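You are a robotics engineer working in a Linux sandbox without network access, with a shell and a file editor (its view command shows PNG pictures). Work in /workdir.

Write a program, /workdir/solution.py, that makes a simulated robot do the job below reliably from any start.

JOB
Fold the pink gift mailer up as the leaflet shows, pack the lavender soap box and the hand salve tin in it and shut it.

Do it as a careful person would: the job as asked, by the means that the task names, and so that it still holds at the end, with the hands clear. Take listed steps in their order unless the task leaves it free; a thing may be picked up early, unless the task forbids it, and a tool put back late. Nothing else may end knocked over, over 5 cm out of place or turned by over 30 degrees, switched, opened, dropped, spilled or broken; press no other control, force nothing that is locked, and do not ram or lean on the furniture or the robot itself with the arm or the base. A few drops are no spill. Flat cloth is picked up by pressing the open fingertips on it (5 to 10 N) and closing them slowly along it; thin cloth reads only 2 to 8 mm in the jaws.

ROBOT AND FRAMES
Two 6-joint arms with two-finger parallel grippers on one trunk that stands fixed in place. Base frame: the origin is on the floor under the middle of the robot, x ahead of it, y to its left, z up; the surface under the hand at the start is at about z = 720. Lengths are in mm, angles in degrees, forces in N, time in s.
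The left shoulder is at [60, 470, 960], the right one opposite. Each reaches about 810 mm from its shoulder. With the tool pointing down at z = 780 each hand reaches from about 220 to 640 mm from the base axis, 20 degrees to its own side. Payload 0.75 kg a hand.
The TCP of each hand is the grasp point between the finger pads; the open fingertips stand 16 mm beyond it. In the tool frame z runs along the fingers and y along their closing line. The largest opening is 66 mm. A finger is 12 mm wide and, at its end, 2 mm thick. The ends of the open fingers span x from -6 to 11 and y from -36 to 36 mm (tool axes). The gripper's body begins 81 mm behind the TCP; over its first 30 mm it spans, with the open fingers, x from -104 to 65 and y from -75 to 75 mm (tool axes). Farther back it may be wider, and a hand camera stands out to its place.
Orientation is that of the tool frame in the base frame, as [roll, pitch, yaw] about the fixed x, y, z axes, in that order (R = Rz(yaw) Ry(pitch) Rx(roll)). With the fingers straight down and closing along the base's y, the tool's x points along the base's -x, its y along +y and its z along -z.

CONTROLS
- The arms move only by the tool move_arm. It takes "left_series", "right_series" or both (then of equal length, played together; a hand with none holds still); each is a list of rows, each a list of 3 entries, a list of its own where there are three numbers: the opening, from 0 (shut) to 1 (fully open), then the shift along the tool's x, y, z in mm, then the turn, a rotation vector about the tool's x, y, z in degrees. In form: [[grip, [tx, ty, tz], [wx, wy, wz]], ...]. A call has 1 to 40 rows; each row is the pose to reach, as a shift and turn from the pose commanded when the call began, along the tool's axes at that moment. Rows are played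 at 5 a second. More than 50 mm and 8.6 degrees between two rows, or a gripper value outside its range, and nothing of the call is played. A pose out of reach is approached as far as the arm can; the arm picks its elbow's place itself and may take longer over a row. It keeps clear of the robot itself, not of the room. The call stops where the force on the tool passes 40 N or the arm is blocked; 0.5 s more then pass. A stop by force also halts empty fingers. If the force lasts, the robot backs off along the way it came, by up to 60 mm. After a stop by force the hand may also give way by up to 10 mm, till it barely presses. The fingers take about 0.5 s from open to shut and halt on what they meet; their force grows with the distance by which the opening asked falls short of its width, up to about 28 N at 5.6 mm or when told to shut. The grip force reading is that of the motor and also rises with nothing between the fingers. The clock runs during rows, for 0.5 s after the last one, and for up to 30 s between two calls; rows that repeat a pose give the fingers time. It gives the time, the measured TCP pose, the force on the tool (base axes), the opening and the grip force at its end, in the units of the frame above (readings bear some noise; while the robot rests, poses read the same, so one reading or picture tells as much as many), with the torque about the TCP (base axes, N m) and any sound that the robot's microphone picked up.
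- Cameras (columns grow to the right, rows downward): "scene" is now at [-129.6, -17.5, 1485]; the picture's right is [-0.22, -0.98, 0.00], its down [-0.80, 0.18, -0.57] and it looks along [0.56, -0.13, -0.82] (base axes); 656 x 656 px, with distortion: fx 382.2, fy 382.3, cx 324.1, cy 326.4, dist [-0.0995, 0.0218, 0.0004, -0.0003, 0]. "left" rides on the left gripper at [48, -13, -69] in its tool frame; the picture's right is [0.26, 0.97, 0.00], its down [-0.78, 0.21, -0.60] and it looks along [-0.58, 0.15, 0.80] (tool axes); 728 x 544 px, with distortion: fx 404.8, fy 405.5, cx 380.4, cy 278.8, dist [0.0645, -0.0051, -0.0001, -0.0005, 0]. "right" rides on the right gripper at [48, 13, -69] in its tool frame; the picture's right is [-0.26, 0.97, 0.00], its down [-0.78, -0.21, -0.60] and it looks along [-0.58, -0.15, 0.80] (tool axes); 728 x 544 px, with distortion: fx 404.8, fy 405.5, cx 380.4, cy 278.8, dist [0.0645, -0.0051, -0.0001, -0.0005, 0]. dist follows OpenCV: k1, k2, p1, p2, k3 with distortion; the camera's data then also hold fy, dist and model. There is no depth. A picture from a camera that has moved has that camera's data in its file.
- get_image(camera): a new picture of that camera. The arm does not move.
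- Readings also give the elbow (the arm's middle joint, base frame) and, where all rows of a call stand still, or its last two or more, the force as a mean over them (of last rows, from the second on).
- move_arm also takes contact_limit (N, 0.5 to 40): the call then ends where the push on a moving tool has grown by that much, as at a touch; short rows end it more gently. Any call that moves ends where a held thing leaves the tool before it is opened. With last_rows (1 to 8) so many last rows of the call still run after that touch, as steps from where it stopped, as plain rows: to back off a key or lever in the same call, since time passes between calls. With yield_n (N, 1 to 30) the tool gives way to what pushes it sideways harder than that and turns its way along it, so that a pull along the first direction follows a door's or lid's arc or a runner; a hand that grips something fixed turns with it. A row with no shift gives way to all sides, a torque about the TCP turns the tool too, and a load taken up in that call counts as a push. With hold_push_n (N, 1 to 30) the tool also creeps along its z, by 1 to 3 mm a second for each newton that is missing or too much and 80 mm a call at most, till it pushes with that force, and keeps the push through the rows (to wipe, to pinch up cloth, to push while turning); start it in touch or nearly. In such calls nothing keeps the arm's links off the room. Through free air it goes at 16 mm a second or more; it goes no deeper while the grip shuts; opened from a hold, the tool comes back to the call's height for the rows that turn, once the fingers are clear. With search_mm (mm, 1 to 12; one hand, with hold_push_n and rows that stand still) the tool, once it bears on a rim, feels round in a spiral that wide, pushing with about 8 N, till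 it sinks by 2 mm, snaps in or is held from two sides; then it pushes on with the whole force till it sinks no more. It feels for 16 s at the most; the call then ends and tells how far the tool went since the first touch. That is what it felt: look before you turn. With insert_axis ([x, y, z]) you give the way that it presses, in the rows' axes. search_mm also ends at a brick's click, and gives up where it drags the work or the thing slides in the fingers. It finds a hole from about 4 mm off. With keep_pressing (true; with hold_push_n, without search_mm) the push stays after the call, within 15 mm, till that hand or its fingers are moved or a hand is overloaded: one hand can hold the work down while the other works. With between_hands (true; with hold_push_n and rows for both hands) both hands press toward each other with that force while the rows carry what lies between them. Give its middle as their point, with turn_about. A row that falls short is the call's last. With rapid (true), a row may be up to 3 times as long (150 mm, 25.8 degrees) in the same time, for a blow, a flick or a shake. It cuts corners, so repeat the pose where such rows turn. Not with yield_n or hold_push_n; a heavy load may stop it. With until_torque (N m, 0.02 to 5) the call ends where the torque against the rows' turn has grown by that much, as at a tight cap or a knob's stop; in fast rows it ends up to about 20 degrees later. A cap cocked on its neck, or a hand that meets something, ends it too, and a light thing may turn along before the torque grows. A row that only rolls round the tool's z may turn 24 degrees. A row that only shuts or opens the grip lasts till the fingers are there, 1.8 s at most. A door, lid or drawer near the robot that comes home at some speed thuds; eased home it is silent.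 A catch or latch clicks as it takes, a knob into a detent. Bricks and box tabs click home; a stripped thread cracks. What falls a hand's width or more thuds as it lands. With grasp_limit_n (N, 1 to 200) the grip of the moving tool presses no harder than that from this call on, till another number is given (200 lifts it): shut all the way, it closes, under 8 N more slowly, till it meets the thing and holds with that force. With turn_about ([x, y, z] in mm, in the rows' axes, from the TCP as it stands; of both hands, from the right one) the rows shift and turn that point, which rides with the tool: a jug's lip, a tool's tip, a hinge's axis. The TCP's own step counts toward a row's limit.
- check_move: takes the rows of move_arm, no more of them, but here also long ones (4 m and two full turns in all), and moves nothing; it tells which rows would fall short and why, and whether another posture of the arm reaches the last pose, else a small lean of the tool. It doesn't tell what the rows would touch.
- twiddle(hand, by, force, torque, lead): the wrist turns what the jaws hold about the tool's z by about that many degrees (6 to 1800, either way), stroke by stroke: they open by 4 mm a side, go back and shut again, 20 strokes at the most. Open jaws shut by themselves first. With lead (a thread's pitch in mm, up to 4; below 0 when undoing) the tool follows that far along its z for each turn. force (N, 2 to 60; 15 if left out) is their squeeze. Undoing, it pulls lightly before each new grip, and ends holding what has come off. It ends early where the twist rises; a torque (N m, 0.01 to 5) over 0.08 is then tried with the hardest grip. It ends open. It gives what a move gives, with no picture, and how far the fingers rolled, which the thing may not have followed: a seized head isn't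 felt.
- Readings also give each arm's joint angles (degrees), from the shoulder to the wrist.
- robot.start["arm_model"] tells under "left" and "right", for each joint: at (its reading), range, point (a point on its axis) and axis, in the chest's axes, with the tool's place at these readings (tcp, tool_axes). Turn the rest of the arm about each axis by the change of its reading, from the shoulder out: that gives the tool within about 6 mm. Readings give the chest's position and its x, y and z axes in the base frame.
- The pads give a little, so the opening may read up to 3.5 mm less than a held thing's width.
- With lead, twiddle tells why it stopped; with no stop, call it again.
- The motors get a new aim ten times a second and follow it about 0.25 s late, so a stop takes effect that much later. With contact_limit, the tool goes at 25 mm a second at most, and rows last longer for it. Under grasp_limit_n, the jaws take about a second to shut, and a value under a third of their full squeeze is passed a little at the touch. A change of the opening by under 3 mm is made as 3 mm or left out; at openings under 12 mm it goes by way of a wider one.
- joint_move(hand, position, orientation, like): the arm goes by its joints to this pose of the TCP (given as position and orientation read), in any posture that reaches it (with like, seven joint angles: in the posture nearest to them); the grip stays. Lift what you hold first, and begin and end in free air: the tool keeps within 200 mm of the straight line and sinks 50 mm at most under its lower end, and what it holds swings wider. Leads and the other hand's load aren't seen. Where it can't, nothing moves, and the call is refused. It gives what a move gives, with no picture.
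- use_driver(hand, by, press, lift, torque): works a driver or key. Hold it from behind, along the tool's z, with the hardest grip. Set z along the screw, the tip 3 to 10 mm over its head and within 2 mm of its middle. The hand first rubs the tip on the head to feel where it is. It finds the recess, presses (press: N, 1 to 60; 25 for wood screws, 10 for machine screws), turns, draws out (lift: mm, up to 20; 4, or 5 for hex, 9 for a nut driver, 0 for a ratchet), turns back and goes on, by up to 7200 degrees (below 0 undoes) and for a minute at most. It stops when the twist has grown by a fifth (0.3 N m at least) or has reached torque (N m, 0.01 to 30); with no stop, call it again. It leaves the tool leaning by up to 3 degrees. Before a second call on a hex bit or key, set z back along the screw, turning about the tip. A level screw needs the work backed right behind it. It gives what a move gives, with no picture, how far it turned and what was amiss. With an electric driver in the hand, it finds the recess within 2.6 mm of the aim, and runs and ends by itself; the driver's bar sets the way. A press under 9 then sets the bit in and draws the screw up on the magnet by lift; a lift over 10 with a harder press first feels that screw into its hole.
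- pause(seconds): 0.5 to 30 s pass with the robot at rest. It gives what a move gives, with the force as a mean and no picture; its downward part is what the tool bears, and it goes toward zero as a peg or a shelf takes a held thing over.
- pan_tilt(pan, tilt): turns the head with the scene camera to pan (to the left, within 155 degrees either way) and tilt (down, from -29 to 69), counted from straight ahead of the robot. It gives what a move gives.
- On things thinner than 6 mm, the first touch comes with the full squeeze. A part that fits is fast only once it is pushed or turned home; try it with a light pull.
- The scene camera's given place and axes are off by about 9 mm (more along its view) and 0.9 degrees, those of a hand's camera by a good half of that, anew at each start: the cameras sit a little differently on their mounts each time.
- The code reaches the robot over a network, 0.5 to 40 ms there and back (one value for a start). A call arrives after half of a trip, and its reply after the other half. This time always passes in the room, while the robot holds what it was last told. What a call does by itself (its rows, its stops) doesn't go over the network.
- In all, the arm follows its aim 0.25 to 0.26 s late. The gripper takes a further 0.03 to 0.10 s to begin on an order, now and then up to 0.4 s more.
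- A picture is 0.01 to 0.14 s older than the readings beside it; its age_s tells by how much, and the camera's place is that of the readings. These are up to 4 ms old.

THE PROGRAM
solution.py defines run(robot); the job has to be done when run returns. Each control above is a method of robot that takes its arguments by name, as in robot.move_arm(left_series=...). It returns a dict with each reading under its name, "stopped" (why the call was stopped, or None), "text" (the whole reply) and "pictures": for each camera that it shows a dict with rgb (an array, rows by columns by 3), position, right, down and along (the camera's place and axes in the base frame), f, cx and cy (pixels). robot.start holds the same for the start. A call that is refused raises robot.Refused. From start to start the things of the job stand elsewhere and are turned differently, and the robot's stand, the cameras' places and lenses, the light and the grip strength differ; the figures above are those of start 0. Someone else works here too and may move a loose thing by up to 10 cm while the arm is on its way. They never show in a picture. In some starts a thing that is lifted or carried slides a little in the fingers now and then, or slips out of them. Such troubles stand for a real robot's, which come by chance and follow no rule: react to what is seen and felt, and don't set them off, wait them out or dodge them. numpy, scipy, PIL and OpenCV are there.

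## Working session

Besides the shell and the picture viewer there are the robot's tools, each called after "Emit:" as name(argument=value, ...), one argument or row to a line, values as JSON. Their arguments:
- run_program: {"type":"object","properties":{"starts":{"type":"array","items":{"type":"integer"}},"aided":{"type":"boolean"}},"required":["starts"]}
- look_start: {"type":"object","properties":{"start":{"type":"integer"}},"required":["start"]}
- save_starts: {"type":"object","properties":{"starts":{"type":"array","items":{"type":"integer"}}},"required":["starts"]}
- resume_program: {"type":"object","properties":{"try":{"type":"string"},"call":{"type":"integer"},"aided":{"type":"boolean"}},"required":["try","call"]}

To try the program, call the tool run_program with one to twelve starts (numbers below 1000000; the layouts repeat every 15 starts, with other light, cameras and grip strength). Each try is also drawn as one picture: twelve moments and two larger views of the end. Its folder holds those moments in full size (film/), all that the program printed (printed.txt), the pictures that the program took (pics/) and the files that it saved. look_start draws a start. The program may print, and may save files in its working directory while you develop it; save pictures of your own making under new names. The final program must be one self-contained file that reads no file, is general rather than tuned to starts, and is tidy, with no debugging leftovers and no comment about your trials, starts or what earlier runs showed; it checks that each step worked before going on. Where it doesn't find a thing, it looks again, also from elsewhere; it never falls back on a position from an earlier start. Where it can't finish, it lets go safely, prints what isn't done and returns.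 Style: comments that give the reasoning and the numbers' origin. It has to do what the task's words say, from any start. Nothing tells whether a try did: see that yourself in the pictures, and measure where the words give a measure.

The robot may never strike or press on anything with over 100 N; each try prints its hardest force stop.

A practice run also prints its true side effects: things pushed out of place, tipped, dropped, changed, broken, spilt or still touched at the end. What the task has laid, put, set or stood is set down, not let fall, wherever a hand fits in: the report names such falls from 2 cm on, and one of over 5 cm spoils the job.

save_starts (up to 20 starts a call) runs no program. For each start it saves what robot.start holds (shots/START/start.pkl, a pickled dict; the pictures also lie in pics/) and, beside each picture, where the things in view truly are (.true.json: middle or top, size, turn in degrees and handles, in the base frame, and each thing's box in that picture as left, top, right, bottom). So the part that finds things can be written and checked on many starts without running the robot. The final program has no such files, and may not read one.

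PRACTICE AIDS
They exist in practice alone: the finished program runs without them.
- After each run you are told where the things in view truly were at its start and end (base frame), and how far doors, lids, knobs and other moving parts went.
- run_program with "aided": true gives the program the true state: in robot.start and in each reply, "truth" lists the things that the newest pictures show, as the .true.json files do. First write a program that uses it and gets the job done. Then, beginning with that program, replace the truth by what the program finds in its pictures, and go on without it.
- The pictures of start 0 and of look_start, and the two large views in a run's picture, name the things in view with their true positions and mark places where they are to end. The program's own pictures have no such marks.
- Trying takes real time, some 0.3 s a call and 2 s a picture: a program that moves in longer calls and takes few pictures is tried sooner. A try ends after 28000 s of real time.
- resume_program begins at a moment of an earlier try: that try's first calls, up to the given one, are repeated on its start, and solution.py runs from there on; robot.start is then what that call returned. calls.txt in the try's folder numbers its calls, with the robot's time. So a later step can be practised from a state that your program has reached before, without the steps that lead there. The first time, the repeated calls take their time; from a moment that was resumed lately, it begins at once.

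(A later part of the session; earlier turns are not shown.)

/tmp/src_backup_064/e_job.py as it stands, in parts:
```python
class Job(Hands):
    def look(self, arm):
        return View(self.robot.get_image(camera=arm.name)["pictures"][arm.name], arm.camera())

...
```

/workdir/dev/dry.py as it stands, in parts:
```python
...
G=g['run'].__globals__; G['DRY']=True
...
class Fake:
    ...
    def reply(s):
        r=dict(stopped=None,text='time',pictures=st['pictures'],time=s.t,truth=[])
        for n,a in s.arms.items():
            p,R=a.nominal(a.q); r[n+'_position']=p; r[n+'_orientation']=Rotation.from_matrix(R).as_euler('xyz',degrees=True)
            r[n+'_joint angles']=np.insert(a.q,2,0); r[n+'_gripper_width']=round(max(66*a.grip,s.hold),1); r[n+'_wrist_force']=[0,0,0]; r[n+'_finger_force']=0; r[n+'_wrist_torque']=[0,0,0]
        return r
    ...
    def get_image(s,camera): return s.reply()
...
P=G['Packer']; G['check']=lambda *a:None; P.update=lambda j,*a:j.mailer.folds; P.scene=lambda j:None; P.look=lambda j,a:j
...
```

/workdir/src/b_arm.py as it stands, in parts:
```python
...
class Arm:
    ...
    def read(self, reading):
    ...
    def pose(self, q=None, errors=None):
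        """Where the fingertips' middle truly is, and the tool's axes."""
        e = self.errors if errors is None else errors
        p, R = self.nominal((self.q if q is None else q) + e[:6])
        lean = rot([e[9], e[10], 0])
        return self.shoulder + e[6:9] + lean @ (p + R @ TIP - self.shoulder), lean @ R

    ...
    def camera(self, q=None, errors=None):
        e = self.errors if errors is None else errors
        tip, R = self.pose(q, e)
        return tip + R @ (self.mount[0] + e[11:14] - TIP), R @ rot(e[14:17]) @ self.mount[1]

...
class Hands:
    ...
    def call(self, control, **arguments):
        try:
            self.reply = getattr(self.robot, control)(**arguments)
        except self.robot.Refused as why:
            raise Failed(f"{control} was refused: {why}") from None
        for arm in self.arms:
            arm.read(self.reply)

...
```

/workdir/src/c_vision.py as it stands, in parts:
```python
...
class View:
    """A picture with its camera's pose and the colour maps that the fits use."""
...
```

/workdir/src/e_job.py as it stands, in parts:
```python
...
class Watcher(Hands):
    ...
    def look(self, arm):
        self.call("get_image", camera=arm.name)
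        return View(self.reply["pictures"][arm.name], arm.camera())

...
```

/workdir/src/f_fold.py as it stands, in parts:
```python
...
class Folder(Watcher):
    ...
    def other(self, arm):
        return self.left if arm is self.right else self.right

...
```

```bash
        self.go(arm, (to.at(0, 0) + turn @ (arm.goal[0] - m.at(0, 0)), turn @ arm.goal[1]), (None, None, None, -5 * Z),
                step=10, turn=3)
        self.mailer = to

    def square_walls(self, arm):
        """Pushes the back and front walls upright, so that their ears lie low enough for the side wall to go over."""
        s, m = -arm.side, self.mailer
        R = self.tool((0.9 * s, 0.35, 1), (-0.35 * s, 0.9, 0), (-s, 0, 1))
        self.play({arm: self.reach(arm, m.at(100 * s, 108, 105), R, 0.0, m.way(s, 0, 0.3) * 75)})
        self.go(arm, (m.at(100 * s, 56, 105),), (m.at(100 * s, 95, 105),), (m.at(175 * s, 85, 120),), step=15)
        R = self.tool((0.9 * s, -0.4, 1), (0.4 * s, 0.9, 0), (-s, 0, 1))
        self.go(arm, (m.at(150 * s, -90, 75), R), (m.at(70 * s, -85, 48),))
        self.go(arm, (m.at(70 * s, -63.5, 48), None, None, 0.5 * m.way(0, 1, 0)), (), (m.at(70 * s, -80, 48), None, None, 0),
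                (m.at(150 * s, -80, 80),), step=12)

    def side_stop(self, arm, u, w, lean, opening=0.0, force=(0, 0)):
        """The stop with the inner fingertip at (u, w), leaning outward; force is outward and upward."""
        s, m = -arm.side, self.mailer
        closing = vec(s * cos(lean), 0, -sin(lean))
        # Upright, the hand leans to the front as well, to keep its body off the lid.
        front = np.interp(lean, (0, 20, 38, 45), (17, 13, 4, 0)) if opening else 0
        R = self.tool((s * sin(lean) * cos(front), -sin(front), cos(lean) * cos(front)), closing, (0, -1, 0))
        return (m.at(s * u, -15, w) + m.way(*closing) * opening / 2, R, opening / OPENING,
                m.R @ vec(s * force[0], 0, force[1]))

    def curl(self, arm, angle, r, lean):
        """The stop that holds the inner wall at this angle off the outer one, r mm from their crease.

        The outer finger stays at the outer wall, so the hand's squeeze does the folding and the box stays put."""
        u, w = 86.6 - r * sin(angle) - CARD / 2 * cos(angle), 66 - r * cos(angle)
        return self.side_stop(arm, u, w, lean, (95 - u) / cos(lean))

    def raise_side(self, arm):
        """Gets under the started side flap, stands it up and leads its inner wall over the ears."""
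        def at(*stop):
            return self.side_stop(arm, *stop)

        name = arm.name
        self.play({arm: self.reach(arm, *at(232, 8, 37)[:3], 40 * Z)})
        self.go(arm, at(230, 2, 37), at(220, 2, 37, 0, (-2.5, 0)), at(218, 10, 40, 0, (-2.5, 0.4)),
                at(215, 23, 45, 0, (-2, 0.4)), step=4)
        T(self, "under", arm, expect={f"{name} inner": 20, f"{name} outer": 7})
        self.go(arm, *[at(93.2 + r * cos(a), r * sin(a), 50, opening, (-1, 0.4)) for a, r, opening in
                       ((20, 118, 0), (32, 115, 0), (45, 112, 0), (60, 110, 0), (75, 108, 10), (88, 104, 25))], step=10)
        T(self, "up", arm, expect={f"{name} inner": 17, f"{name} top": 10, f"{name} outer": 80})
        self.go(arm, at(78, 95, 55, 40), at(68, 84, 56, 48), at(62, 72, 54, 56), step=6)
        self.go(arm, self.curl(arm, 75, 28, 48), self.curl(arm, 60, 32, 38), step=5)
        T(self, "curl 60", arm, expect={f"{name} inner": 60, f"{name} top": 60, f"{name} outer": 88})

    def close_side(self, arm):
        """Squeezes the inner wall against the outer one and pushes it down, so that its tabs go into their slots."""
        name = arm.name
        self.go(arm, *[self.curl(arm, *g) for g in ((45, 40, 22), (32, 48, 8), (22, 50, 0))], step=5, turn=5)
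        T(self, "curl 22", arm, expect={f"{name} outer": 90, f"{name} inner": 83, f"{name} top": 75})
        self.go(arm, *[self.curl(arm, *g) for g in ((14, 46, 0), (7, 42, 0), (0, 38, 0))], step=3)
        self.go(arm, (None, None, 0.0), (), ())
        T(self, "squeezed", arm, expect={f"{name} outer": 90, f"{name} inner": 110, f"{name} top": 70})
        # With a light grip the fingers slide down the wall and drag the inner wall along.
        self.go(arm, (), (), (), grasp_limit_n=7)
        self.go(arm, (None, None, None, -10 * Z), (self.curl(arm, 0, 46, 0)[0],), (), step=4)
        T(self, "slid", arm)
        self.go(arm, (None, None, None, 0), (None, None, 0.3), (), (arm.goal[0] + 70 * Z,), grasp_limit_n=200)

    def seat_side(self, arm):
        s, m = -arm.side, self.mailer
        self.go(arm, (m.at(87 * s, -5, 85), self.tool((0.1 * s, -0.34, 1), (1, 0, 0), (0, -1, 0)), 0.0))
        self.go(arm, (m.at(87 * s, -5, 68),), (None, None, None, -18 * Z), (), (), step=5)
        T(self, "seated", arm)
        self.let_go(arm, (arm.goal[0] + 50 * Z,), (arm.goal[0] + m.way(s, -0.1, 0.4) * 170,))

    def roll_side(self, arm):
        s, other = -arm.side, self.other(arm)
        self.update()
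        if arm is self.right:
            self.bring(WORK)
            self.hold_flap(other)
        else:
            self.hold_wall(other)
        self.update()
        self.nip(arm, (224.1 * s, -8), (s, 0), (0, 1, 0), 30)
        self.go(arm, (arm.goal[0] + self.mailer.way(s, 0, 1) * 80,))
        self.expect({f"{arm.name} inner": 9})
        if arm is self.right:
            # Held by the far flap, the floor would lift off the table as this wall goes up.
            self.let_go(other, (other.goal[0] + self.mailer.way(-0.3, 0, 1) * 100, None, 0.0))
            self.press(other, -10, -14, self.tool((-0.48, -0.07, 0.87), (0, 1, 0), (1, 0, 1)), above=90)
        self.update()
        self.square_walls(arm)
        self.raise_side(arm)
        # The other hand is now in the way.
        self.go(other, (None, None, 0.35 * (other is self.right), 0), (other.goal[0] + 80 * Z,),
                (other.goal[0] + self.mailer.way(-s, 0, 0.8) * 180,))
        self.close_side(arm)
        self.expect({f"{arm.name} {name}": 90 for name in ("outer", "top", "inner", "back ear", "front ear")}
                    | {"front": 87, "back": 87})
        self.update()
        self.seat_side(arm)
        outer, top, inner = (f"{arm.name} {name}" for name in ("outer", "top", "inner"))
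        folds = self.update(outer, top)
        check(folds[outer] > 75 and folds[top] > 55, f"the {arm.name} wall is not locked")
        self.expect({outer: 90, top: 90, inner: 90})


E
cat > src/g_pack.py <<'E'
# ---------------------------------------------------------------- packing and shutting


class Packer(Folder):
    """Packs the gifts and shuts the lid."""

    def settle(self):
        """Finds the made-up box, and draws it back if it has got too far from the work place."""
        self.update()
        if not self.lies_at(WORK, 16, 6):
            self.hold_wall(self.right)
            self.go(self.right, (None, None, 0.35, 0), (self.right.goal[0] + 80 * Z,), (self.mailer.at(220, -30, 130),))
            self.update()

    def placing(self):
        """The right hand's attitude in the box: it leans to the front, which keeps its body off the lid."""
        return self.tool((0, -sin(20), cos(20)), (1, 0, 0), (0, -1, 0))

    def seek(self, gift):
        """Looks for a gift on the table, then in the box, then with the hand's camera round the box."""
        arm, m = self.right, self.mailer
        found = find_gift(self.scene(), gift)
        if found is not None and np.abs(m.R.T @ (found[0] - m.at(0, 0)))[0] > 90:
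            return found
        self.go(arm, (m.at(200, -20, 130), self.placing(), 1.0), (m.at(0, -25, 125),))
        found = find_gift(self.look(arm), gift)
        self.go(arm, (m.at(200, -20, 130),))
        for target in (m.at(170, 0), vec(370, -350, TABLE), vec(270, -250, TABLE)) if found is None else ():
            view = self.look_at(arm, target, [attitude(arm, 10, 10, roll) for roll in (0, 40)])
            found = view and find_gift(view, gift)
            if found is not None:
                break
        check(found is not None, f"the {gift.name} is not to be seen")
        return found

    def is_packed(self, gift, centre, angle):
        """Whether a gift lies in its half of the box, clear of where the wings and the tuck come down."""
        m = self.mailer
        u, v, _ = m.R.T @ (centre - m.at(0, 0))
        skew = abs(cos(angle - m.yaw)) if gift.length > gift.width else 0
        half_u, half_v = (gift.width + skew * gift.length) / 2, (gift.length + skew * gift.width) / 2
        D(f"   {gift.name} at u {u:.1f} v {v:.1f} skew {skew:.2f}")
        return abs(u - gift.slot) < 24 and abs(u) + half_u < 77 and half_u - abs(u) < 12 and -51 < v - half_v and v + half_v < 60

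    def grasp_pose(self, gift, centre, angle):
        """Across the gift's width, in the attitude that suits the arm best; the tips stay 6 mm off the floor."""
        arm, m, placing = self.right, self.mailer, self.placing()
        final = arm.joints(m.at(gift.slot, 0, 90), placing, 1)
        check(final is not None, "the box is out of reach")

        def ease(R):
            q = arm.joints(centre, R, 1)
            return -np.inf if q is None else min(q[4], 40) - 0.1 * np.abs(q - final).sum()

        in_box = np.abs(m.R.T @ (centre - m.at(0, 0)))[0] < 90
        if gift.length > gift.width:
            turns = [(angle - m.yaw) % 180 - 90, (angle - m.yaw) % 180 + 90][:2 - in_box]
        else:
            turns = [0] if in_box else range(0, 360, 30)
        return centre + 6 * Z, max((rot(turn * Z) @ placing for turn in turns), key=ease)

    def pick(self, gift, centre, angle):
        arm = self.right
        # The gift is looked at again from just above, till it lies where the hand was aimed.
        for _ in range(3):
            tip, R = self.grasp_pose(gift, centre, angle)
            self.play({arm: self.reach(arm, tip - 75 * R[:, 2], R, 1.0, 40 * Z)})
            found = find_gift(self.look(arm), gift)
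            check(found is not None, f"the {gift.name} is gone from where it was seen")
            shift = np.linalg.norm(found[0] - centre)
            centre, angle = found
            D(f"   {gift.name} shift {shift:.1f}", centre, round(angle))
            if shift < 15:
                break
        tip, R = self.grasp_pose(gift, centre, angle)
        self.go(arm, (tip - 35 * R[:, 2], R), (tip,), step=15)
        T(self, "at", arm)
        # 8 N hold ten times its weight and do not dent a carton.
        self.go(arm, (None, None, 0.0), (), (), (), grasp_limit_n=8)
        T(self, "gripped", arm)
        check(abs(arm.width - gift.width) < 5, f"the fingers missed the {gift.name}")
        return arm.pose()[0][2] - FOOT

    def put_in(self, gift, height):
        """Carries the held gift, low while it can, and sets it down in the box; height is the tips' above its foot."""
        arm, m = self.right, self.mailer
        spot = m.at(gift.slot, -5, CARD + height)
        in_box = np.abs(m.R.T @ (arm.goal[0] - m.at(0, 0)))[0] < 90
        # The arm sags by 7 mm out here, which leaves the gift 10 mm over the wall.
        over_wall = [(m.at(190, -10, 45 + height), self.placing()), (m.at(150, -10, 85 + height),), (spot + 82 * Z,)]
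        self.go(arm, (arm.goal[0] + 25 * Z,), *[] if in_box else over_wall, step=25)
        T(self, "over", arm)
        if arm.width > gift.width - 8:
            self.go(arm, (spot + 8 * Z, self.placing()), step=15)
            self.go(arm, (spot, None, None, -2 * Z), (), step=3)
            T(self, "down", arm)
        # The fingers open only a little, since the other gift may lie beside them.
        spot = arm.pose()[0] - m.way(np.sign(gift.slot), 0, 0) * 2
        self.go(arm, (spot, None, (gift.width + 7) / OPENING, 0), (vec(*spot[:2], TABLE + 100),), step=15, grasp_limit_n=200)
        self.go(arm, (m.at(200, -20, 130),))

    def pack(self, gift):
        self.go_home(self.left)
        for _ in range(4):
            self.settle()
            found = self.seek(gift)
            if self.is_packed(gift, *found):
                return
            self.put_in(gift, self.pick(gift, *found))
        raise Failed(f"the {gift.name} does not lie in the box")

    def beside(self, arm, lean, camera):
        """Fingers that point at the lid's edge from the side, one before it and one behind."""
        return self.tool((-arm.side * cos(lean), 0, sin(lean)), (0, 1, 0), (0, 0, camera))

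    def pinch_tuck(self, arm):
        R = self.beside(arm, 25, 1)
        self.play({arm: self.reach(arm, self.mailer.on("tuck", -60 * arm.side, 277, CARD / 2), R, 0.5, -90 * R[:, 2])})
        self.go(arm, (None, None, 0.0), (), (None, None, None, -8 * Z))
        T(self, "pinched", arm)
        check(arm.width > 1, "the fingers missed the tuck")

    def unpinch(self, arm):
        self.go(arm, (None, None, None, 0), (None, None, 0.5), (arm.goal[0] - 130 * arm.goal[1][:, 2],))

    def fold_wing(self, arm):
        """While the other hand holds the lid, one finger folds a wing right over and squeezes it against the other."""
        s, other, wing = -arm.side, self.other(arm), arm.name + " wing"
        self.settle()
        self.go_home(other)
        self.pinch_tuck(other)
        self.update()
        m, R = self.mailer, self.beside(arm, 15, -1)
        A, t = m.frame("lid")
        hinge, o, n = t + A @ vec(81.7 * s, 190, CARD / 2), s * A[:, 0], A[:, 2]
        off = m.way(s, 0, 0.2) * 60

        def at(along, ahead, opening, force=2.0):
            """The front fingertip so far out from the crease and before the lid."""
            normal = unit(n * along - o * ahead)
            return hinge + along * o + (ahead - opening / 2) * n, R, opening / OPENING, force * normal

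        self.play({arm: self.reach(arm, *at(36, -22, 10)[:3], off)})
        sweep = (36, 0, 25), (36, 18, 42), (32, 37, 58), (18, 46, 64), (2, 48, 64), (-20, 43, 56), (-35, 26, 34)
        # Squeezed flat on the lid, the wing comes to rest at 90 degrees.
        self.go(arm, *[at(*k) for k in sweep], (hinge - 36 * o + n * CARD / 2, None, 0.0, 0), (), step=10)
        T(self, f"{wing} squeezed", arm, expect={wing: 178})
        layers = arm.width
        self.go(arm, at(-33, 30, 45, 0), at(-15, 47, 64, 0), at(10, 48, 64, 0), at(30, 45, 64, 0), step=12)
        self.go(arm, (arm.goal[0] + 2 * off,))
        self.unpinch(other)
        # Lid and wing together read 6 mm, the lid alone 2.
        check(layers > 4, f"the fingers missed the {wing}")
        self.expect({wing: 90})
        check(self.update(wing)[wing] > 60, f"the {wing} is not folded in")
        self.expect({wing: 90})

    def fold_tuck(self):
        """Folds the tuck to 100 degrees only. It rests at 56, and its spring against the front wall keeps the lid shut."""
        arm = self.right
        self.pinch_tuck(arm)
        m = self.mailer
        A, t = m.frame("tuck")
        spot, R = A.T @ (arm.goal[0] - t), A.T @ arm.goal[1]

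        def at(angle):
            A, t = m.folded({"tuck": angle}).frame("tuck")
            return t + A @ spot, A @ R, None, 0

        self.go(arm, *[at(a) for a in range(0, 101, 10)], turn=5)
        T(self, "tuck 100", arm, expect={"tuck": 100})
        self.call("pause", seconds=6)
        self.go(arm, *[at(a) for a in range(90, 59, -10)])
        self.unpinch(arm)
        self.go(arm, (m.at(200, 20, 240),))
        self.expect({"tuck": 56})
        check(self.update("tuck")["tuck"] > 35, "the tuck is not folded")

    def lid_hand(self, tilt):
        """The right hand's attitude astride the lid, and the way from its back finger to its front one."""
        lean = np.interp(tilt, (-48, 0, 20), (60, 25, 14))
        R = self.tool((sin(lean), -cos(lean) * sin(tilt), cos(lean) * cos(tilt)), (0, cos(tilt), sin(tilt)), (-1, 0, 0))
        return R, self.mailer.way(0, -cos(tilt), -sin(tilt))

    def lid_push(self, angle, tilt, v=220, opening=OPENING, gap=0.0, force=1.0):
        """The stop with the back fingertip on the lid, which is folded to this angle."""
        R, ahead = self.lid_hand(tilt)
        A, t = self.mailer.folded({"lid": angle}).frame("lid")
        back = t + A @ vec(0, v, -gap - 6 * abs(A[:, 2] @ R[:, 0]))
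        return back + ahead * opening / 2, R, opening / OPENING, force * A[:, 2]

    def ridge_pinch(self, angle, fold):
        """The stop with one fingertip on the lid and one on the tuck, so that the opening sets the fold between them."""
        R, ahead = self.lid_hand(min(angle + fold / 2 - 90, 18))
        m = self.mailer.folded({"lid": angle, "tuck": fold})
        front, n = m.on("tuck", 0, 269), m.frame("lid")[0][:, 2]
        opening = (front - m.on("lid", 0, 200)) @ n / (ahead @ n)
        force = np.interp(fold, (60, 100), (0.5, 2.2)) * m.frame("tuck")[0][:, 2]
        return front - ahead * opening / 2, R, opening / OPENING, force

    def lid_angle(self):
        """How far the lid is down. From the front a lid that is ajar has the outline of a shut one, so a hand looks from the side."""
        m = self.mailer
        view = self.look_at(self.right, m.at(40, 0, 70), [attitude(self.right, 35, 0, roll) for roll in (90, 60)])
        check(view is not None, "the lid cannot be looked at")
        states = [(0, 56), (20, 56), (40, 56), (50, 56), (60, 56), (70, 70), (80, 80), (90, 90)]
        self.mailer = likeliest(view, [m.folded({"lid": lid, "tuck": tuck}) for lid, tuck in states])
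        D("   lid", self.mailer.folds["lid"])
        return self.mailer.folds["lid"]

    def shut(self):
        arm, other = self.right, self.left
        self.settle()
        # The left hand's open fingers hold the box down by the outer edge of its left wall, clear of the lid.
        R = self.tool((-sin(35), 0, cos(35)), (0, 1, 0), (1, 0, 1))
        self.press(other, -94.5, -18, R, 1.0, 15, w=65.8 - 6 * sin(35))
        folds = self.update()
        if folds["tuck"] < 35:
            self.fold_tuck()
        mark(self, "flaps")
        m = self.mailer
        if m.folds["lid"] < 30:
            self.play({arm: self.reach(arm, *self.lid_push(0, -48, gap=8)[:3], m.way(0.3, 0.5, 0.8) * 70)})
            self.go(arm, *[self.lid_push(a, a - 50) for a in (0, 10, 20, 30, 40, 48)], step=6)
        else:
            self.play({arm: self.reach(arm, *self.lid_push(m.folds["lid"], -2, gap=5)[:3], 50 * Z)})
        T(self, "lid 48", arm, other, expect={"lid": 48})
        self.expect({"lid": 55})
        # The tuck's edge clears the front wall only if it is folded past 110 degrees while the lid passes 60.
        self.go(arm, *[self.ridge_pinch(48, a) for a in (60, 70, 80, 90, 97, 104, 111, 118)], step=5)
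        T(self, "tuck 118", arm, expect={"lid": 48, "tuck": 118})
        self.go(arm, *[self.ridge_pinch(*k) for k in ((54, 118), (60, 118), (65, 116), (70, 112))], step=5)
        T(self, "in", arm, expect={"lid": 70, "tuck": 112})
        self.go(arm, self.lid_push(71, 14, 195, 52), *[self.lid_push(a, 10, 195) for a in (74, 80, 88)], step=6)
        self.go(arm, self.lid_push(90, 10, 195, force=4), ())
        T(self, "press", arm, expect={"lid": 90, "tuck": 90})
        # Time lets the lid's crease creep, so that it springs back the less.
        self.call("pause", seconds=10)
        self.let_go(arm, (arm.goal[0] + 60 * Z,), (arm.goal[0] + m.way(1, 0, 0.5) * 170,))
        self.leave_flap(other)
        self.go_home(other)
        self.expect({"lid": 90, "tuck": 90})
        self.update()
        check(self.lid_angle() > 85, "the lid does not stay shut")


E
cat > src/h_run.py <<'E'
# ---------------------------------------------------------------- the job


def steps_of(job):
    """The leaflet's steps, with the packing put in while the box is still wide open."""
    left, right = job.arms
    return [("finding the mailer", job.calibrate),
            ("the back wall", job.raise_back),
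            ("the front wall", job.raise_front),
            ("the right ears", job.fold_ears, right),
            ("the left ears", job.fold_ears, left),
            ("the right wall", job.roll_side, right),
            ("the left wall", job.roll_side, left),
            ("packing the soap", job.pack, SOAP),
            ("packing the tin", job.pack, TIN),
            ("the right wing", job.fold_wing, right),
            ("the left wing", job.fold_wing, left),
            ("shutting the lid", job.shut)]


def attempt(job, step, *arguments):
    """Runs a step up to four times; each begins by looking how things stand. Gives the last trouble, or None."""
    for _ in range(4):
        try:
            return step(*arguments)
        except Failed as why:
            trouble = why
            F(job, why)
        with suppress(Failed):
            job.withdraw()
    return trouble


def run(robot):
    job = Packer(robot)
    steps = steps_of(job)
    for k, (_, *step) in enumerate(steps):
        trouble = attempt(job, *step)
        if trouble:
            print(f"Stopped because {trouble}. Not done: {', '.join(name for name, *_ in steps[k:])}.")
            return
    with suppress(Failed):
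        job.go_home(*job.arms)
    print("The mailer is folded, packed and shut.")
E
python3 - <<'E'
p='/workdir/src/b_arm.py'; s=open(p).read()
s=s.replace("        self.reply = robot.start\n","        self.reply = robot.start\n        for arm in self.arms:\n            self.set_joints(arm, arm.q)\n")
open(p,'w').write(s)
p='/workdir/src/d_calib.py'; s=open(p).read()
s=s.replace("        q = arm.joints(*arm.goal, arm.q)\n","        q = arm.joints(*arm.goal, arm.q)\n")
open(p,'w').write(s)
p='/workdir/dev/harness.py'; s=open(p).read()
s+='''
def D(*a): print(*a)
def V(j,fitted):
    if not j.robot.truth.get('pink gift mailer'): return ''
    keep=j.mailer; j.mailer=fitted; m=true_mailer(j); j.mailer=keep
    return f'err {fitted.place-m.place}'
def F(j,e):
    import traceback; print('RETRY',j.robot.n,e,[(x.name,x.lineno) for x in traceback.extract_tb(e.__traceback__)][1:]); T(j,'failed')
    j.fails=getattr(j,'fails',0)+1; mark(j,f'fail{j.fails}')
    if DRY or j.fails>MAXFAIL: raise Stop(str(e))
class Stop(Exception): pass
MAXFAIL=3
'''
s=s.replace("t=j.robot.truth; b=t.get('pink gift mailer'); n=j.robot.n; M=j.mailer\n","t=j.robot.truth; b=t.get('pink gift mailer'); n=j.robot.n; M=j.mailer\n    if M is None: return\n")
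s=s.replace("    if DRY and tag in('released','front','tuck left','flaps'): j.mailer=m\n","")
s=s.replace("            if name=='get_image' and s.job is not None:","            if name=='get_image' and s.job is not None and not DRY:")
open(p,'w').write(s)
open('/workdir/dev/e40.py','w').write('''
def run(robot):
    j=begin(robot); names='cal back front rears lears right left soap tin rwing lwing shut'.split()
    try:
        for k,(name,*step) in enumerate(steps_of(j)):
            if k<getattr(j,'done',0): continue
            if RESUME and getattr(j,'fails',0) and not hasattr(j,'resumed'): j.resumed=1; j.fails=0; j.withdraw()
            t=attempt(j,*step)
            if t: print('GAVE UP',name,t); return
            j.done=k+1; T(j,'DONE '+name); mark(j,names[k])
            if names[k]==UNTIL: return
        j.go_home(*j.arms)
    except Stop as e: print('STOP',e)
''')
open('/workdir/dev/build.py','w').write('''import sys,glob,pickle,os
exp=sys.argv[1]; res=None
if len(sys.argv)>2:
    f=glob.glob(f'/workdir/runs/{sys.argv[2]}*/state_{sys.argv[3]}.pk')[0]; res=open(f,'rb').read(); print('resume',f,'call',pickle.loads(res)[0])
s=''.join(open(f).read() for f in sorted(glob.glob('/workdir/src/[a-y]_*.py')))+f'RESUME={res!r}\\nUNTIL={os.environ.get("UNTIL")!r}\\n'+open('/workdir/dev/geo.py').read()+open('/workdir/dev/harness.py').read()+open(f'/workdir/dev/{exp}.py').read()
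compile(s,'solution.py','exec'); open('/workdir/solution.py','w').write(s)
''')
# dry run: vision replaced by the belief
p='/workdir/dev/dry.py'; s=open(p).read()
s=s.replace("f=Fake()\n",'''f=Fake()
P=G['Packer']; G['check']=lambda *a:None; P.update=lambda j,*a:j.mailer.folds; P.scene=lambda j:None; P.look=lambda j,a:j
gifts={'purple':(G['vec'](*eval(os.environ.get('SOAP','311,-372')),723),float(os.environ.get('YAW',-88))),'green':(G['vec'](*eval(os.environ.get('TIN','404,-375')),723),0)}
G['find_gift']=lambda v,g:gifts[g.colour]; G['likeliest']=lambda v,ms:ms[-1]; _put=P.put_in
def put(j,g,h): j.right.width=50; _put(j,g,h); gifts[g.colour]=(j.mailer.at(g.slot,-5,3),0)
P.put_in=put; _b=G['begin']
def b(r):
    j=_b(r); j.done=getattr(j,'done',1)
    if 'AT' in os.environ: j.mailer=j.mailer.moved(eval(os.environ['AT']))
    return j
G['begin']=b
''').replace("r[n+'_gripper_width']=round(66*a.grip,1)","r[n+'_gripper_width']=round(max(66*a.grip,s.hold),1)").replace("s.arms={}; s.t=0","s.arms={}; s.t=0; s.hold=0").replace("    def move_arm(s,**kw):\n","    def move_arm(s,**kw):\n        s.hold={8:50,200:0}.get(kw.get('grasp_limit_n'),s.hold)\n")
open(p,'w').write(s)
E
python3 dev/build.py e40 062 cal && python3 dev/dry.py | grep -v "MARK\|press " | cut -c1-200
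```

```text
resume /workdir/runs/062_start2/state_cal.pk call 31
[42] nipped: | r q [50 44 87 -3 43 54] f+/right back ear:-1 f-/right back ear:-0
[43] tilted: | r q [ 58 63 49 -18 90 60]
[57] under: | r q [ 26 52 80 -128 -60 166] f-/right back ear:1
  DRY tight right 5.7 [  29.   52.   77. -128.  -60.  169.] ['attempt:1515', 'raise_back:1025', 'take_flat_ear:1002']
[59] pinched: | r q [ 28 51 79 -127 -60 168] f+/right back ear:-1 f-/right back ear:-1 | l q [ 44 45 94 67 26 -108] f+/floor:-0 f-/floor:-0
[64] rolled: | r q [ 44 33 111 -114 -14 6] f+/right back ear:-1 f-/right back ear:-1
[66] pressed: | r q [ 44 33 111 -114 -14 6] f+/right back ear:-1 f-/right back ear:-1
[71] DONE the back wall:
[82] nipped: | r q [ 59 46 82 1 51 150] f+/front:-1 f-/front:-1
[83] tilted: | r q [ 48 62 52 26 88 133]
[88] 48: | r q [ 65 56 53 -9 66 160] f-/front:0 | l q [ 25 40 113 82 39 -138] f+/left outer:0 f-/left outer:0 f+/left top:0 f-/left top:0
[91] pressed: | r q [ 63 61 49 -21 61 163] f-/front:0
[94] DONE the front wall:
[99] right back ear: | r q [ 43 44 100 126 16 60] f+/right back ear:-0 f-/right back ear:-0 d405/right front ear:-0
  DRY tray right [ 416. -263.  751.] ['attempt:1515', 'fold_ears:1123', 'fold_ear:1112']
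[102] right front ear: | r q [38 47 94 73 44 56] f+/right back ear:1 f+/right front ear:1 f-/right front ear:-0
[105] DONE the right ears:
[110] left back ear: | l q [ 41 42 106 126 19 54] f+/left back ear:-0 f-/left back ear:-0 d405/left front ear:-0
[113] left front ear: | l q [36 45 99 71 45 51] f-/left back ear:1 f+/left front ear:-1
[116] DONE the left ears:
[123] nipped: | r q [ 40 39 98 5 42 -141] f+/right inner:-1 f-/right inner:-0
[124] tilted: | r q [ 50 53 71 -16 81 -123]
  DRY big joint step right [  7.  -1.   5.  27.  -2. -16.] [ 45.  19. 138. 145.  24.  20.]
  DRY tray right [ 357. -322.  750.] ['attempt:1515', 'roll_side:1230', 'raise_side:1181']
[138] under: | r q [ 19 36 119 86 43 -55] f+/right inner:0
[139] up: | r q [ 32 31 110 86 41 -36] f+/right inner:1
[141] curl 60: | r q [ 40 38 104 75 26 -22] f-/right front ear:-2 f-/right outer:-0 f+/right inner:-2 d405/right wing:-8
[143] curl 22: | r q [ 56 43 85 -18 43 70] f-/right front ear:-3 f-/right outer:0 f+/right inner:-1
[145] squeezed: | r q [ 55 41 88 -18 43 69] f-/right front ear:-7 f-/right outer:-4 f+/right top:-3 f-/right top:-3 f+/right inner:-4
[147] slid: | r q [ 55 42 88 -18 42 70] f-/right front ear:-7
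[150] seated: | r q [ 54 35 91 -16 39 65] f+/right top:0 f-/right top:0 f+/right inner:-0 f-/right inner:-0
[151] DONE the right wall:
[158] nipped: | l q [ 38 36 104 2 39 -144] f+/left inner:-1 f-/left inner:-1
[159] tilted: | l q [ 49 49 79 -20 76 -123]
[169] under: | l q [ 15 35 122 80 44 -57] f-/left inner:0
[170] up: | l q [ 29 29 114 82 42 -40] f-/left inner:1
[172] curl 60: | l q [ 38 35 109 76 27 -29] f+/left front ear:-2 f+/left outer:-0 f-/left inner:-1 d405/left wing:-8
[174] curl 22: | l q [ 55 40 93 -22 39 70] f+/left front ear:-3 f+/left outer:0 f-/left inner:-0
[176] squeezed: | l q [ 54 38 95 -22 38 70] f+/left front ear:-7 f+/left outer:-4 f+/left top:-3 f-/left top:-3 f-/left inner:-4
[178] slid: | l q [ 54 39 95 -23 37 70] f+/left front ear:-7
[181] seated: | l q [ 52 31 98 -19 35 65] f+/left top:-0 f-/left top:-0 f+/left inner:0 f-/left inner:0
[182] DONE the left wall:
   lavender soap box at u 387.0 v -91.0 skew 1.00
   lavender soap box shift 0.0 [ 311. -372.  723.] -88
[185] at: | r q [ 33 25 131 -25 38 145]
[186] gripped: | r q [ 33 25 131 -25 38 145]
[187] over: | r q [ 62 56 45 -16 70 67]
[189] down: | r q [ 62 64 46 -17 61 70]
   lavender soap box at u -28.0 v -5.0 skew 0.00
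[193] DONE packing the soap:
   hand salve tin at u 390.0 v 2.0 skew 0.00
   hand salve tin shift 0.0 [ 404. -375.  723.] 0
[196] at: | r q [ 25 33 113 -22 46 134]
[197] gripped: | r q [ 25 33 113 -22 46 134]
[198] over: | r q [ 59 43 70 -17 57 68]
[200] down: | r q [ 59 52 71 -20 49 73] f-/right top:-2 f-/right inner:-2
   hand salve tin at u 31.0 v -5.0 skew 0.00
[204] DONE packing the tin:
[207] pinched: | l q [26 30 92 79 56 66] f+/tuck:-1 f-/tuck:-2
[209] right wing squeezed: | r q [ 29 46 89 104 59 -135] f+/lid:-0 f-/lid:-3 f+/right wing:-1 f-/right wing:-2
[212] DONE the right wing:
[215] pinched: | r q [28 33 87 83 54 69] f+/tuck:-2 f-/tuck:-2
[217] left wing squeezed: | l q [ 26 44 94 99 61 -137] f+/lid:-3 f-/lid:-0 f+/left wing:-2 f-/left wing:-1
[220] DONE the left wing:
[225] pinched: | r q [28 33 87 83 54 69] f+/tuck:-2 f-/tuck:-2
[226] tuck 100: | r q [ 38 40 115 155 72 -88] f+/tuck:-2 f-/tuck:-2 f-/right wing:-1
[232] lid 48: | r q [ 50 35 79 27 49 127] f+/lid:1 f-/tuck:-0 | l q [ 36 30 109 59 33 77] f+/left outer:1 f-/left outer:1 f+/left top:1 f-/left top:1
[233] tuck 118: | r q [ 57 37 77 -5 43 149] f+/lid:-0 f-/tuck:0
[234] in: | r q [ 58 39 80 -8 38 153] f+/lid:0 f-/tuck:0
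[236] press: | r q [ 56 40 84 8 35 141] f+/lid:1
   lid 90
[241] DONE shutting the lid:
dry ok, time 542
```

```bash
cd /workdir && python3 - <<'E'
p='/workdir/dev/dry.py'; s=open(p).read()
s=s.replace("G['begin']=b\n","""G['begin']=b; _sw=P.swing
def sw(j,arm,*a,**k):
    rows=_sw(j,arm,*a,**k); o=j.other(arm); bad=set()
    for tip,R,grip,_ in rows: bad|=set(G['clash'](j.mailer,tip,R,66*grip,8,(*o.pose(),o.width)))
    if bad: print('  DRY swing',arm.name,sorted(bad)[:6],[f'{x.name}:{x.lineno}' for x in __import__('traceback').extract_stack() if 'solution' in x.filename and x.name not in('reach','attempt','run')])
    return rows
P.swing=sw
""")
open(p,'w').write(s)
E
python3 dev/dry.py -q | grep  "DRY\|dry" | cut -c1-250; python3 dev/build.py e40
```

```text
  DRY tight right 5.7 [  29.   52.   77. -128.  -60.  169.] ['attempt:1515', 'raise_back:1025', 'take_flat_ear:1002']
  DRY tray right [ 416. -263.  751.] ['attempt:1515', 'fold_ears:1123', 'fold_ear:1112']
  DRY swing left ['rail/left wing:5', 'rail/left wing:7', 'rail/lid:5', 'rail/lid:7', 'rail/tuck:5', 'rail/tuck:6'] ['roll_side:1227', 'press:887']
  DRY big joint step right [  7.  -1.   5.  27.  -2. -16.] [ 45.  19. 138. 145.  24.  20.]
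  DRY tray right [ 357. -322.  750.] ['attempt:1515', 'roll_side:1230', 'raise_side:1181']
  DRY swing left ['f-/left wing:5', 'f-/left wing:6', 'f-/left wing:7', 'f-/left wing:8'] ['shut:1460', 'press:887']
dry ok, time 542
```

Emit:
run_program(
  starts=[0,6,8],
  aided=true,
)

```text
start 0: the program crashed; ended at 5 s after 5 calls; force stops 0; side effects: none; picture: runs/065_start0/film.png
truly, at the start (base frame, mm): pink gift mailer middle [312.0, -7.0, 721.0], turned -114.0 degrees; lavender soap box middle [301.0, -417.0, 733.0], turned -76.0 degrees; pink gift mailer inside top [316.0, -9.0, 723.0], turned -114.0 degrees; hand salve tin middle [393.0, -401.0, 732.0], turned -80.0 degrees; pink gift mailer front wall middle [229.0, 29.0, 721.0], turned to 0.0 degrees (shut 90.0, open 0.0); pink gift mailer right outer wall middle [262.0, -122.0, 721.0], turned to -0.0 degrees (shut 90.0, open 0.0); pink gift mailer back wall middle [395.0, -43.0, 721.0], turned to -0.0 degrees (shut 90.0, open 0.0); pink gift mailer right wall top middle [248.0, -154.0, 721.0], turned to 0.0 degrees (shut 90.0, open 0.0); pink gift mailer right back ear middle [347.0, -149.0, 721.0], turned to 0.0 degrees (shut 90.0, open 0.0); pink gift mailer left outer wall middle [362.0, 107.0, 721.0], turned to -0.0 degrees (shut 90.0, open 0.0); pink gift mailer right inner wall middle [234.0, -185.0, 721.0], turned to 0.0 degrees (shut 90.0, open 0.0); outer shower door middle [168.0, -645.0, 944.0], slid to 0.0 (shut 0.0, open 580.0); pink gift mailer left front ear middle [276.0, 135.0, 721.0], turned to -0.0 degrees (shut 90.0, open 0.0); pink gift mailer left back ear middle [440.0, 64.0, 721.0], turned to 0.0 degrees (shut 90.0, open 0.0); pink gift mailer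 left wall top middle [376.0, 139.0, 721.0], turned to 0.0 degrees (shut 90.0, open 0.0); pink gift mailer lid middle [476.0, -79.0, 721.0], turned to -0.0 degrees (shut 90.0, open 0.0)
truly, at the end (base frame, mm): pink gift mailer middle [312.0, -7.0, 721.0], turned -114.0 degrees; lavender soap box middle [301.0, -417.0, 733.0], turned -76.0 degrees; pink gift mailer inside top [316.0, -9.0, 723.0], turned -114.0 degrees; hand salve tin middle [393.0, -401.0, 732.0], turned -80.0 degrees; bamboo gift tray middle [346.0, -409.0, 725.0], turned -80.0 degrees; pink gift mailer left inner wall middle [389.0, 171.0, 721.0], turned to 0.0 degrees (shut 90.0, open 0.0); pink gift mailer right back ear middle [347.0, -149.0, 721.0], turned to 0.0 degrees (shut 90.0, open 0.0); pink gift mailer right inner wall middle [234.0, -185.0, 721.0], turned to 0.0 degrees (shut 90.0, open 0.0); pink gift mailer right lid wing middle [435.0, -176.0, 721.0], turned to 0.0 degrees (shut 90.0, open 0.0); pink gift mailer left wall top middle [376.0, 139.0, 721.0], turned to 0.0 degrees (shut 90.0, open 0.0); pink gift mailer left front ear middle [276.0, 135.0, 721.0], turned to -0.0 degrees (shut 90.0, open 0.0); pink gift mailer right wall top middle [248.0, -154.0, 721.0], turned to 0.0 degrees (shut 90.0, open 0.0); pink gift mailer left outer wall middle [362.0, 107.0, 721.0], turned to -0.0 degrees (shut 90.0, open 0.0); pink gift mailer right outer wall middle [262.0, -122.0, 721.0], turned to -0.0 degrees (shut 90.0, open 0.0); pink gift mailer left back ear middle [440.0, 64.0, 721.0], turned to 0.0 degrees (shut 90.0, open 0.0); pink gift mailer lid middle [476.0, -79.0, 721.0], turned to -0.0 degrees (shut 90.0, open 0.0)
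truly, parts that move: pink gift mailer front wall turns from 90 (shut) to 0 (open) degrees: 0 at the start, 0 to 0 on the way, 0 at the end; pink gift mailer right outer wall turns from 90 (shut) to 0 (open) degrees: -0 at the start, -0 to -0 on the way, -0 at the end; pink gift mailer back wall turns from 90 (shut) to 0 (open) degrees: -0 at the start, -0 to -0 on the way, -0 at the end; pink gift mailer right wall top turns from 90 (shut) to 0 (open) degrees: 0 at the start, 0 to 0 on the way, 0 at the end; pink gift mailer right back ear turns from 90 (shut) to 0 (open) degrees: 0 at the start, 0 to 0 on the way, 0 at the end; pink gift mailer left outer wall turns from 90 (shut) to 0 (open) degrees: -0 at the start, -0 to -0 on the way, -0 at the end; pink gift mailer right inner wall turns from 90 (shut) to 0 (open) degrees: 0 at the start, 0 to 0 on the way, 0 at the end; outer shower door slides from 0 (shut) to 580 (open) mm: 0 at the start, 0 to 0 on the way, 0 at the end
Traceback (most recent call last):
  File "solution.py", line 1679, in run
    t=attempt(j,*step)
  File "solution.py", line 1515, in attempt
    return step(*arguments)
  File "solution.py", line 811, in calibrate
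    self.mailer = before = self.seek_blank()[0]
                           ~~~~~~~~~~~~~~~^^
  File "solution.py", line 799, in seek_blank
    view = self.scene()
  File "solution.py", line 781, in scene
    self.call("get_image", camera="scene")
    ~~~~~~~~~^^^^^^^^^^^^^^^^^^^^^^^^^^^^^
  File "solution.py", line 237, in call
    arm.read(self.reply)
    ~~~~~~~~^^^^^^^^^^^^
  File "solution.py", line 103, in read
    near = np.array(reading[self.name + "_joint angles"], float)[[0, 1, 3, 4, 5, 6]]
                    ~~~~~~~^^^^^^^^^^^^^^^^^^^^^^^^^^^^^
KeyError: 'left_joint angles'

start 6: the program crashed; ended at 5 s after 5 calls; force stops 0; side effects: none; picture: runs/065_start6/film.png
truly, at the start (base frame, mm): pink gift mailer middle [354.0, 16.0, 721.0], turned -121.0 degrees; lavender soap box middle [346.0, -347.0, 733.0], turned -63.0 degrees; pink gift mailer inside top [358.0, 14.0, 723.0], turned -121.0 degrees; hand salve tin middle [431.0, -310.0, 732.0], turned -67.0 degrees; pink gift mailer back wall middle [432.0, -31.0, 721.0], turned to -0.0 degrees (shut 90.0, open 0.0); pink gift mailer front wall middle [277.0, 62.0, 721.0], turned to 0.0 degrees (shut 90.0, open 0.0); pink gift mailer right outer wall middle [290.0, -91.0, 721.0], turned to -0.0 degrees (shut 90.0, open 0.0); pink gift mailer left outer wall middle [419.0, 123.0, 721.0], turned to -0.0 degrees (shut 90.0, open 0.0); bamboo gift tray middle [387.0, -329.0, 725.0], turned -67.0 degrees; pink gift mailer right back ear middle [371.0, -130.0, 721.0], turned to 0.0 degrees (shut 90.0, open 0.0); pink gift mailer right front ear middle [218.0, -38.0, 721.0], turned to -0.0 degrees (shut 90.0, open 0.0); pink gift mailer left back ear middle [491.0, 69.0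, 721.0], turned to 0.0 degrees (shut 90.0, open 0.0); pink gift mailer left front ear middle [338.0, 161.0, 721.0], turned to -0.0 degrees (shut 90.0, open 0.0); pink gift mailer right wall top middle [272.0, -121.0, 721.0], turned to 0.0 degrees (shut 90.0, open 0.0); pink gift mailer left wall top middle [437.0, 153.0, 721.0], turned to 0.0 degrees (shut 90.0, open 0.0); pink gift mailer lid middle [508.0, -77.0, 721.0], turned to -0.0 degrees (shut 90.0, open 0.0)
truly, at the end (base frame, mm): pink gift mailer middle [354.0, 16.0, 721.0], turned -121.0 degrees; lavender soap box middle [346.0, -347.0, 733.0], turned -63.0 degrees; pink gift mailer inside top [358.0, 14.0, 723.0], turned -121.0 degrees; hand salve tin middle [431.0, -310.0, 732.0], turned -67.0 degrees; bamboo gift tray middle [387.0, -329.0, 725.0], turned -67.0 degrees; pink gift mailer left front ear middle [338.0, 161.0, 721.0], turned to -0.0 degrees (shut 90.0, open 0.0); pink gift mailer right inner wall middle [254.0, -151.0, 721.0], turned to 0.0 degrees (shut 90.0, open 0.0); pink gift mailer left inner wall middle [454.0, 182.0, 721.0], turned to 0.0 degrees (shut 90.0, open 0.0); pink gift mailer right back ear middle [371.0, -130.0, 721.0], turned to 0.0 degrees (shut 90.0, open 0.0); pink gift mailer right lid wing middle [454.0, -168.0, 721.0], turned to 0.0 degrees (shut 90.0, open 0.0); pink gift mailer left wall top middle [437.0, 153.0, 721.0], turned to 0.0 degrees (shut 90.0, open 0.0); pink gift mailer right wall top middle [272.0, -121.0, 721.0], turned to 0.0 degrees (shut 90.0, open 0.0); pink gift mailer left outer wall middle [419.0, 123.0, 721.0], turned to -0.0 degrees (shut 90.0, open 0.0); pink gift mailer right outer wall middle [290.0, -91.0, 721.0], turned to -0.0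 degrees (shut 90.0, open 0.0); pink gift mailer front wall middle [277.0, 62.0, 721.0], turned to 0.0 degrees (shut 90.0, open 0.0); pink gift mailer left back ear middle [491.0, 69.0, 721.0], turned to 0.0 degrees (shut 90.0, open 0.0)
truly, parts that move: pink gift mailer back wall turns from 90 (shut) to 0 (open) degrees: -0 at the start, -0 to -0 on the way, -0 at the end; pink gift mailer front wall turns from 90 (shut) to 0 (open) degrees: 0 at the start, 0 to 0 on the way, 0 at the end; pink gift mailer right outer wall turns from 90 (shut) to 0 (open) degrees: -0 at the start, -0 to -0 on the way, -0 at the end; pink gift mailer left outer wall turns from 90 (shut) to 0 (open) degrees: -0 at the start, -0 to -0 on the way, -0 at the end; pink gift mailer right back ear turns from 90 (shut) to 0 (open) degrees: 0 at the start, 0 to 0 on the way, 0 at the end; pink gift mailer right front ear turns from 90 (shut) to 0 (open) degrees: -0 at the start, -0 to -0 on the way, -0 at the end; pink gift mailer left back ear turns from 90 (shut) to 0 (open) degrees: 0 at the start, 0 to 0 on the way, 0 at the end; pink gift mailer left front ear turns from 90 (shut) to 0 (open) degrees: -0 at the start, -0 to -0 on the way, -0 at the end
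Traceback (most recent call last):
  File "solution.py", line 1679, in run
    t=attempt(j,*step)
  File "solution.py", line 1515, in attempt
    return step(*arguments)
  File "solution.py", line 811, in calibrate
    self.mailer = before = self.seek_blank()[0]
                           ~~~~~~~~~~~~~~~^^
  File "solution.py", line 799, in seek_blank
    view = self.scene()
  File "solution.py", line 781, in scene
    self.call("get_image", camera="scene")
    ~~~~~~~~~^^^^^^^^^^^^^^^^^^^^^^^^^^^^^
  File "solution.py", line 237, in call
    arm.read(self.reply)
    ~~~~~~~~^^^^^^^^^^^^
  File "solution.py", line 103, in read
    near = np.array(reading[self.name + "_joint angles"], float)[[0, 1, 3, 4, 5, 6]]
                    ~~~~~~~^^^^^^^^^^^^^^^^^^^^^^^^^^^^^
KeyError: 'left_joint angles'

start 8: the program crashed; ended at 5 s after 5 calls; force stops 0; side effects: none; picture: runs/065_start8/film.png
truly, at the start (base frame, mm): pink gift mailer middle [353.0, 21.0, 721.0], turned -128.0 degrees; lavender soap box middle [321.0, -373.0, 733.0], turned -96.0 degrees; pink gift mailer inside top [356.0, 18.0, 723.0], turned -128.0 degrees; hand salve tin middle [412.0, -389.0, 732.0], turned -100.0 degrees; pink gift mailer back wall middle [425.0, -35.0, 721.0], turned to -0.0 degrees (shut 90.0, open 0.0); pink gift mailer front wall middle [282.0, 76.0, 721.0], turned to 0.0 degrees (shut 90.0, open 0.0); pink gift mailer right outer wall middle [276.0, -78.0, 721.0], turned to -0.0 degrees (shut 90.0, open 0.0); pink gift mailer left outer wall middle [430.0, 119.0, 721.0], turned to -0.0 degrees (shut 90.0, open 0.0); pink gift mailer right back ear middle [352.0, -126.0, 721.0], turned to 0.0 degrees (shut 90.0, open 0.0); pink gift mailer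 left back ear middle [495.0, 57.0, 721.0], turned to 0.0 degrees (shut 90.0, open 0.0); pink gift mailer right front ear middle [212.0, -16.0, 721.0], turned to -0.0 degrees (shut 90.0, open 0.0); pink gift mailer left front ear middle [354.0, 167.0, 721.0], turned to -0.0 degrees (shut 90.0, open 0.0); pink gift mailer right wall top middle [255.0, -105.0, 721.0], turned to 0.0 degrees (shut 90.0, open 0.0); pink gift mailer left wall top middle [452.0, 147.0, 721.0], turned to 0.0 degrees (shut 90.0, open 0.0); pink gift mailer lid middle [495.0, -90.0, 721.0], turned to -0.0 degrees (shut 90.0, open 0.0); pink gift mailer right inner wall middle [234.0, -132.0, 721.0], turned to 0.0 degrees (shut 90.0, open 0.0)
truly, at the end (base frame, mm): pink gift mailer middle [353.0, 21.0, 721.0], turned -128.0 degrees; lavender soap box middle [321.0, -373.0, 733.0], turned -96.0 degrees; pink gift mailer inside top [356.0, 18.0, 723.0], turned -128.0 degrees; hand salve tin middle [412.0, -389.0, 732.0], turned -100.0 degrees; bamboo gift tray middle [365.0, -381.0, 725.0], turned -100.0 degrees; pink gift mailer left front ear middle [354.0, 167.0, 721.0], turned to -0.0 degrees (shut 90.0, open 0.0); pink gift mailer right lid wing middle [430.0, -173.0, 721.0], turned to 0.0 degrees (shut 90.0, open 0.0); pink gift mailer right back ear middle [352.0, -126.0, 721.0], turned to 0.0 degrees (shut 90.0, open 0.0); pink gift mailer left inner wall middle [473.0, 174.0, 721.0], turned to 0.0 degrees (shut 90.0, open 0.0); pink gift mailer right inner wall middle [234.0, -132.0, 721.0], turned to 0.0 degrees (shut 90.0, open 0.0); pink gift mailer left wall top middle [452.0, 147.0, 721.0], turned to 0.0 degrees (shut 90.0, open 0.0); pink gift mailer left outer wall middle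 [430.0, 119.0, 721.0], turned to -0.0 degrees (shut 90.0, open 0.0); pink gift mailer right wall top middle [255.0, -105.0, 721.0], turned to 0.0 degrees (shut 90.0, open 0.0); pink gift mailer right outer wall middle [276.0, -78.0, 721.0], turned to -0.0 degrees (shut 90.0, open 0.0); pink gift mailer front wall middle [282.0, 76.0, 721.0], turned to 0.0 degrees (shut 90.0, open 0.0); pink gift mailer lid middle [495.0, -90.0, 721.0], turned to -0.0 degrees (shut 90.0, open 0.0)
truly, parts that move: pink gift mailer back wall turns from 90 (shut) to 0 (open) degrees: -0 at the start, -0 to -0 on the way, -0 at the end; pink gift mailer front wall turns from 90 (shut) to 0 (open) degrees: 0 at the start, 0 to 0 on the way, 0 at the end; pink gift mailer right outer wall turns from 90 (shut) to 0 (open) degrees: -0 at the start, -0 to -0 on the way, -0 at the end; pink gift mailer left outer wall turns from 90 (shut) to 0 (open) degrees: -0 at the start, -0 to -0 on the way, -0 at the end; pink gift mailer right back ear turns from 90 (shut) to 0 (open) degrees: 0 at the start, 0 to 0 on the way, 0 at the end; pink gift mailer left back ear turns from 90 (shut) to 0 (open) degrees: 0 at the start, 0 to 0 on the way, 0 at the end; pink gift mailer right front ear turns from 90 (shut) to 0 (open) degrees: -0 at the start, -0 to -0 on the way, -0 at the end; pink gift mailer left front ear turns from 90 (shut) to 0 (open) degrees: -0 at the start, -0 to -0 on the way, -0 at the end
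Traceback (most recent call last):
  File "solution.py", line 1679, in run
    t=attempt(j,*step)
  File "solution.py", line 1515, in attempt
    return step(*arguments)
  File "solution.py", line 811, in calibrate
    self.mailer = before = self.seek_blank()[0]
                           ~~~~~~~~~~~~~~~^^
  File "solution.py", line 799, in seek_blank
    view = self.scene()
  File "solution.py", line 781, in scene
    self.call("get_image", camera="scene")
    ~~~~~~~~~^^^^^^^^^^^^^^^^^^^^^^^^^^^^^
  File "solution.py", line 237, in call
    arm.read(self.reply)
    ~~~~~~~~^^^^^^^^^^^^
  File "solution.py", line 103, in read
    near = np.array(reading[self.name + "_joint angles"], float)[[0, 1, 3, 4, 5, 6]]
                    ~~~~~~~^^^^^^^^^^^^^^^^^^^^^^^^^^^^^
KeyError: 'left_joint angles'
```

```bash
cd /workdir && python3 - <<'E'
p='src/e_job.py'; s=open(p).read()
s=s.replace('''        self.call("get_image", camera=arm.name)
        return View(self.reply["pictures"][arm.name], arm.camera())''','''        return View(self.robot.get_image(camera=arm.name)["pictures"][arm.name], arm.camera())''')
s=s.replace('''        self.call("get_image", camera="scene")
        return View(self.reply["pictures"]["scene"], self.scene_pose, thin=3)''','''        return View(self.robot.get_image(camera="scene")["pictures"]["scene"], self.scene_pose, thin=3)''')
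open(p,'w').write(s)
E
python3 dev/build.py e40
```

```text
(no output)
```

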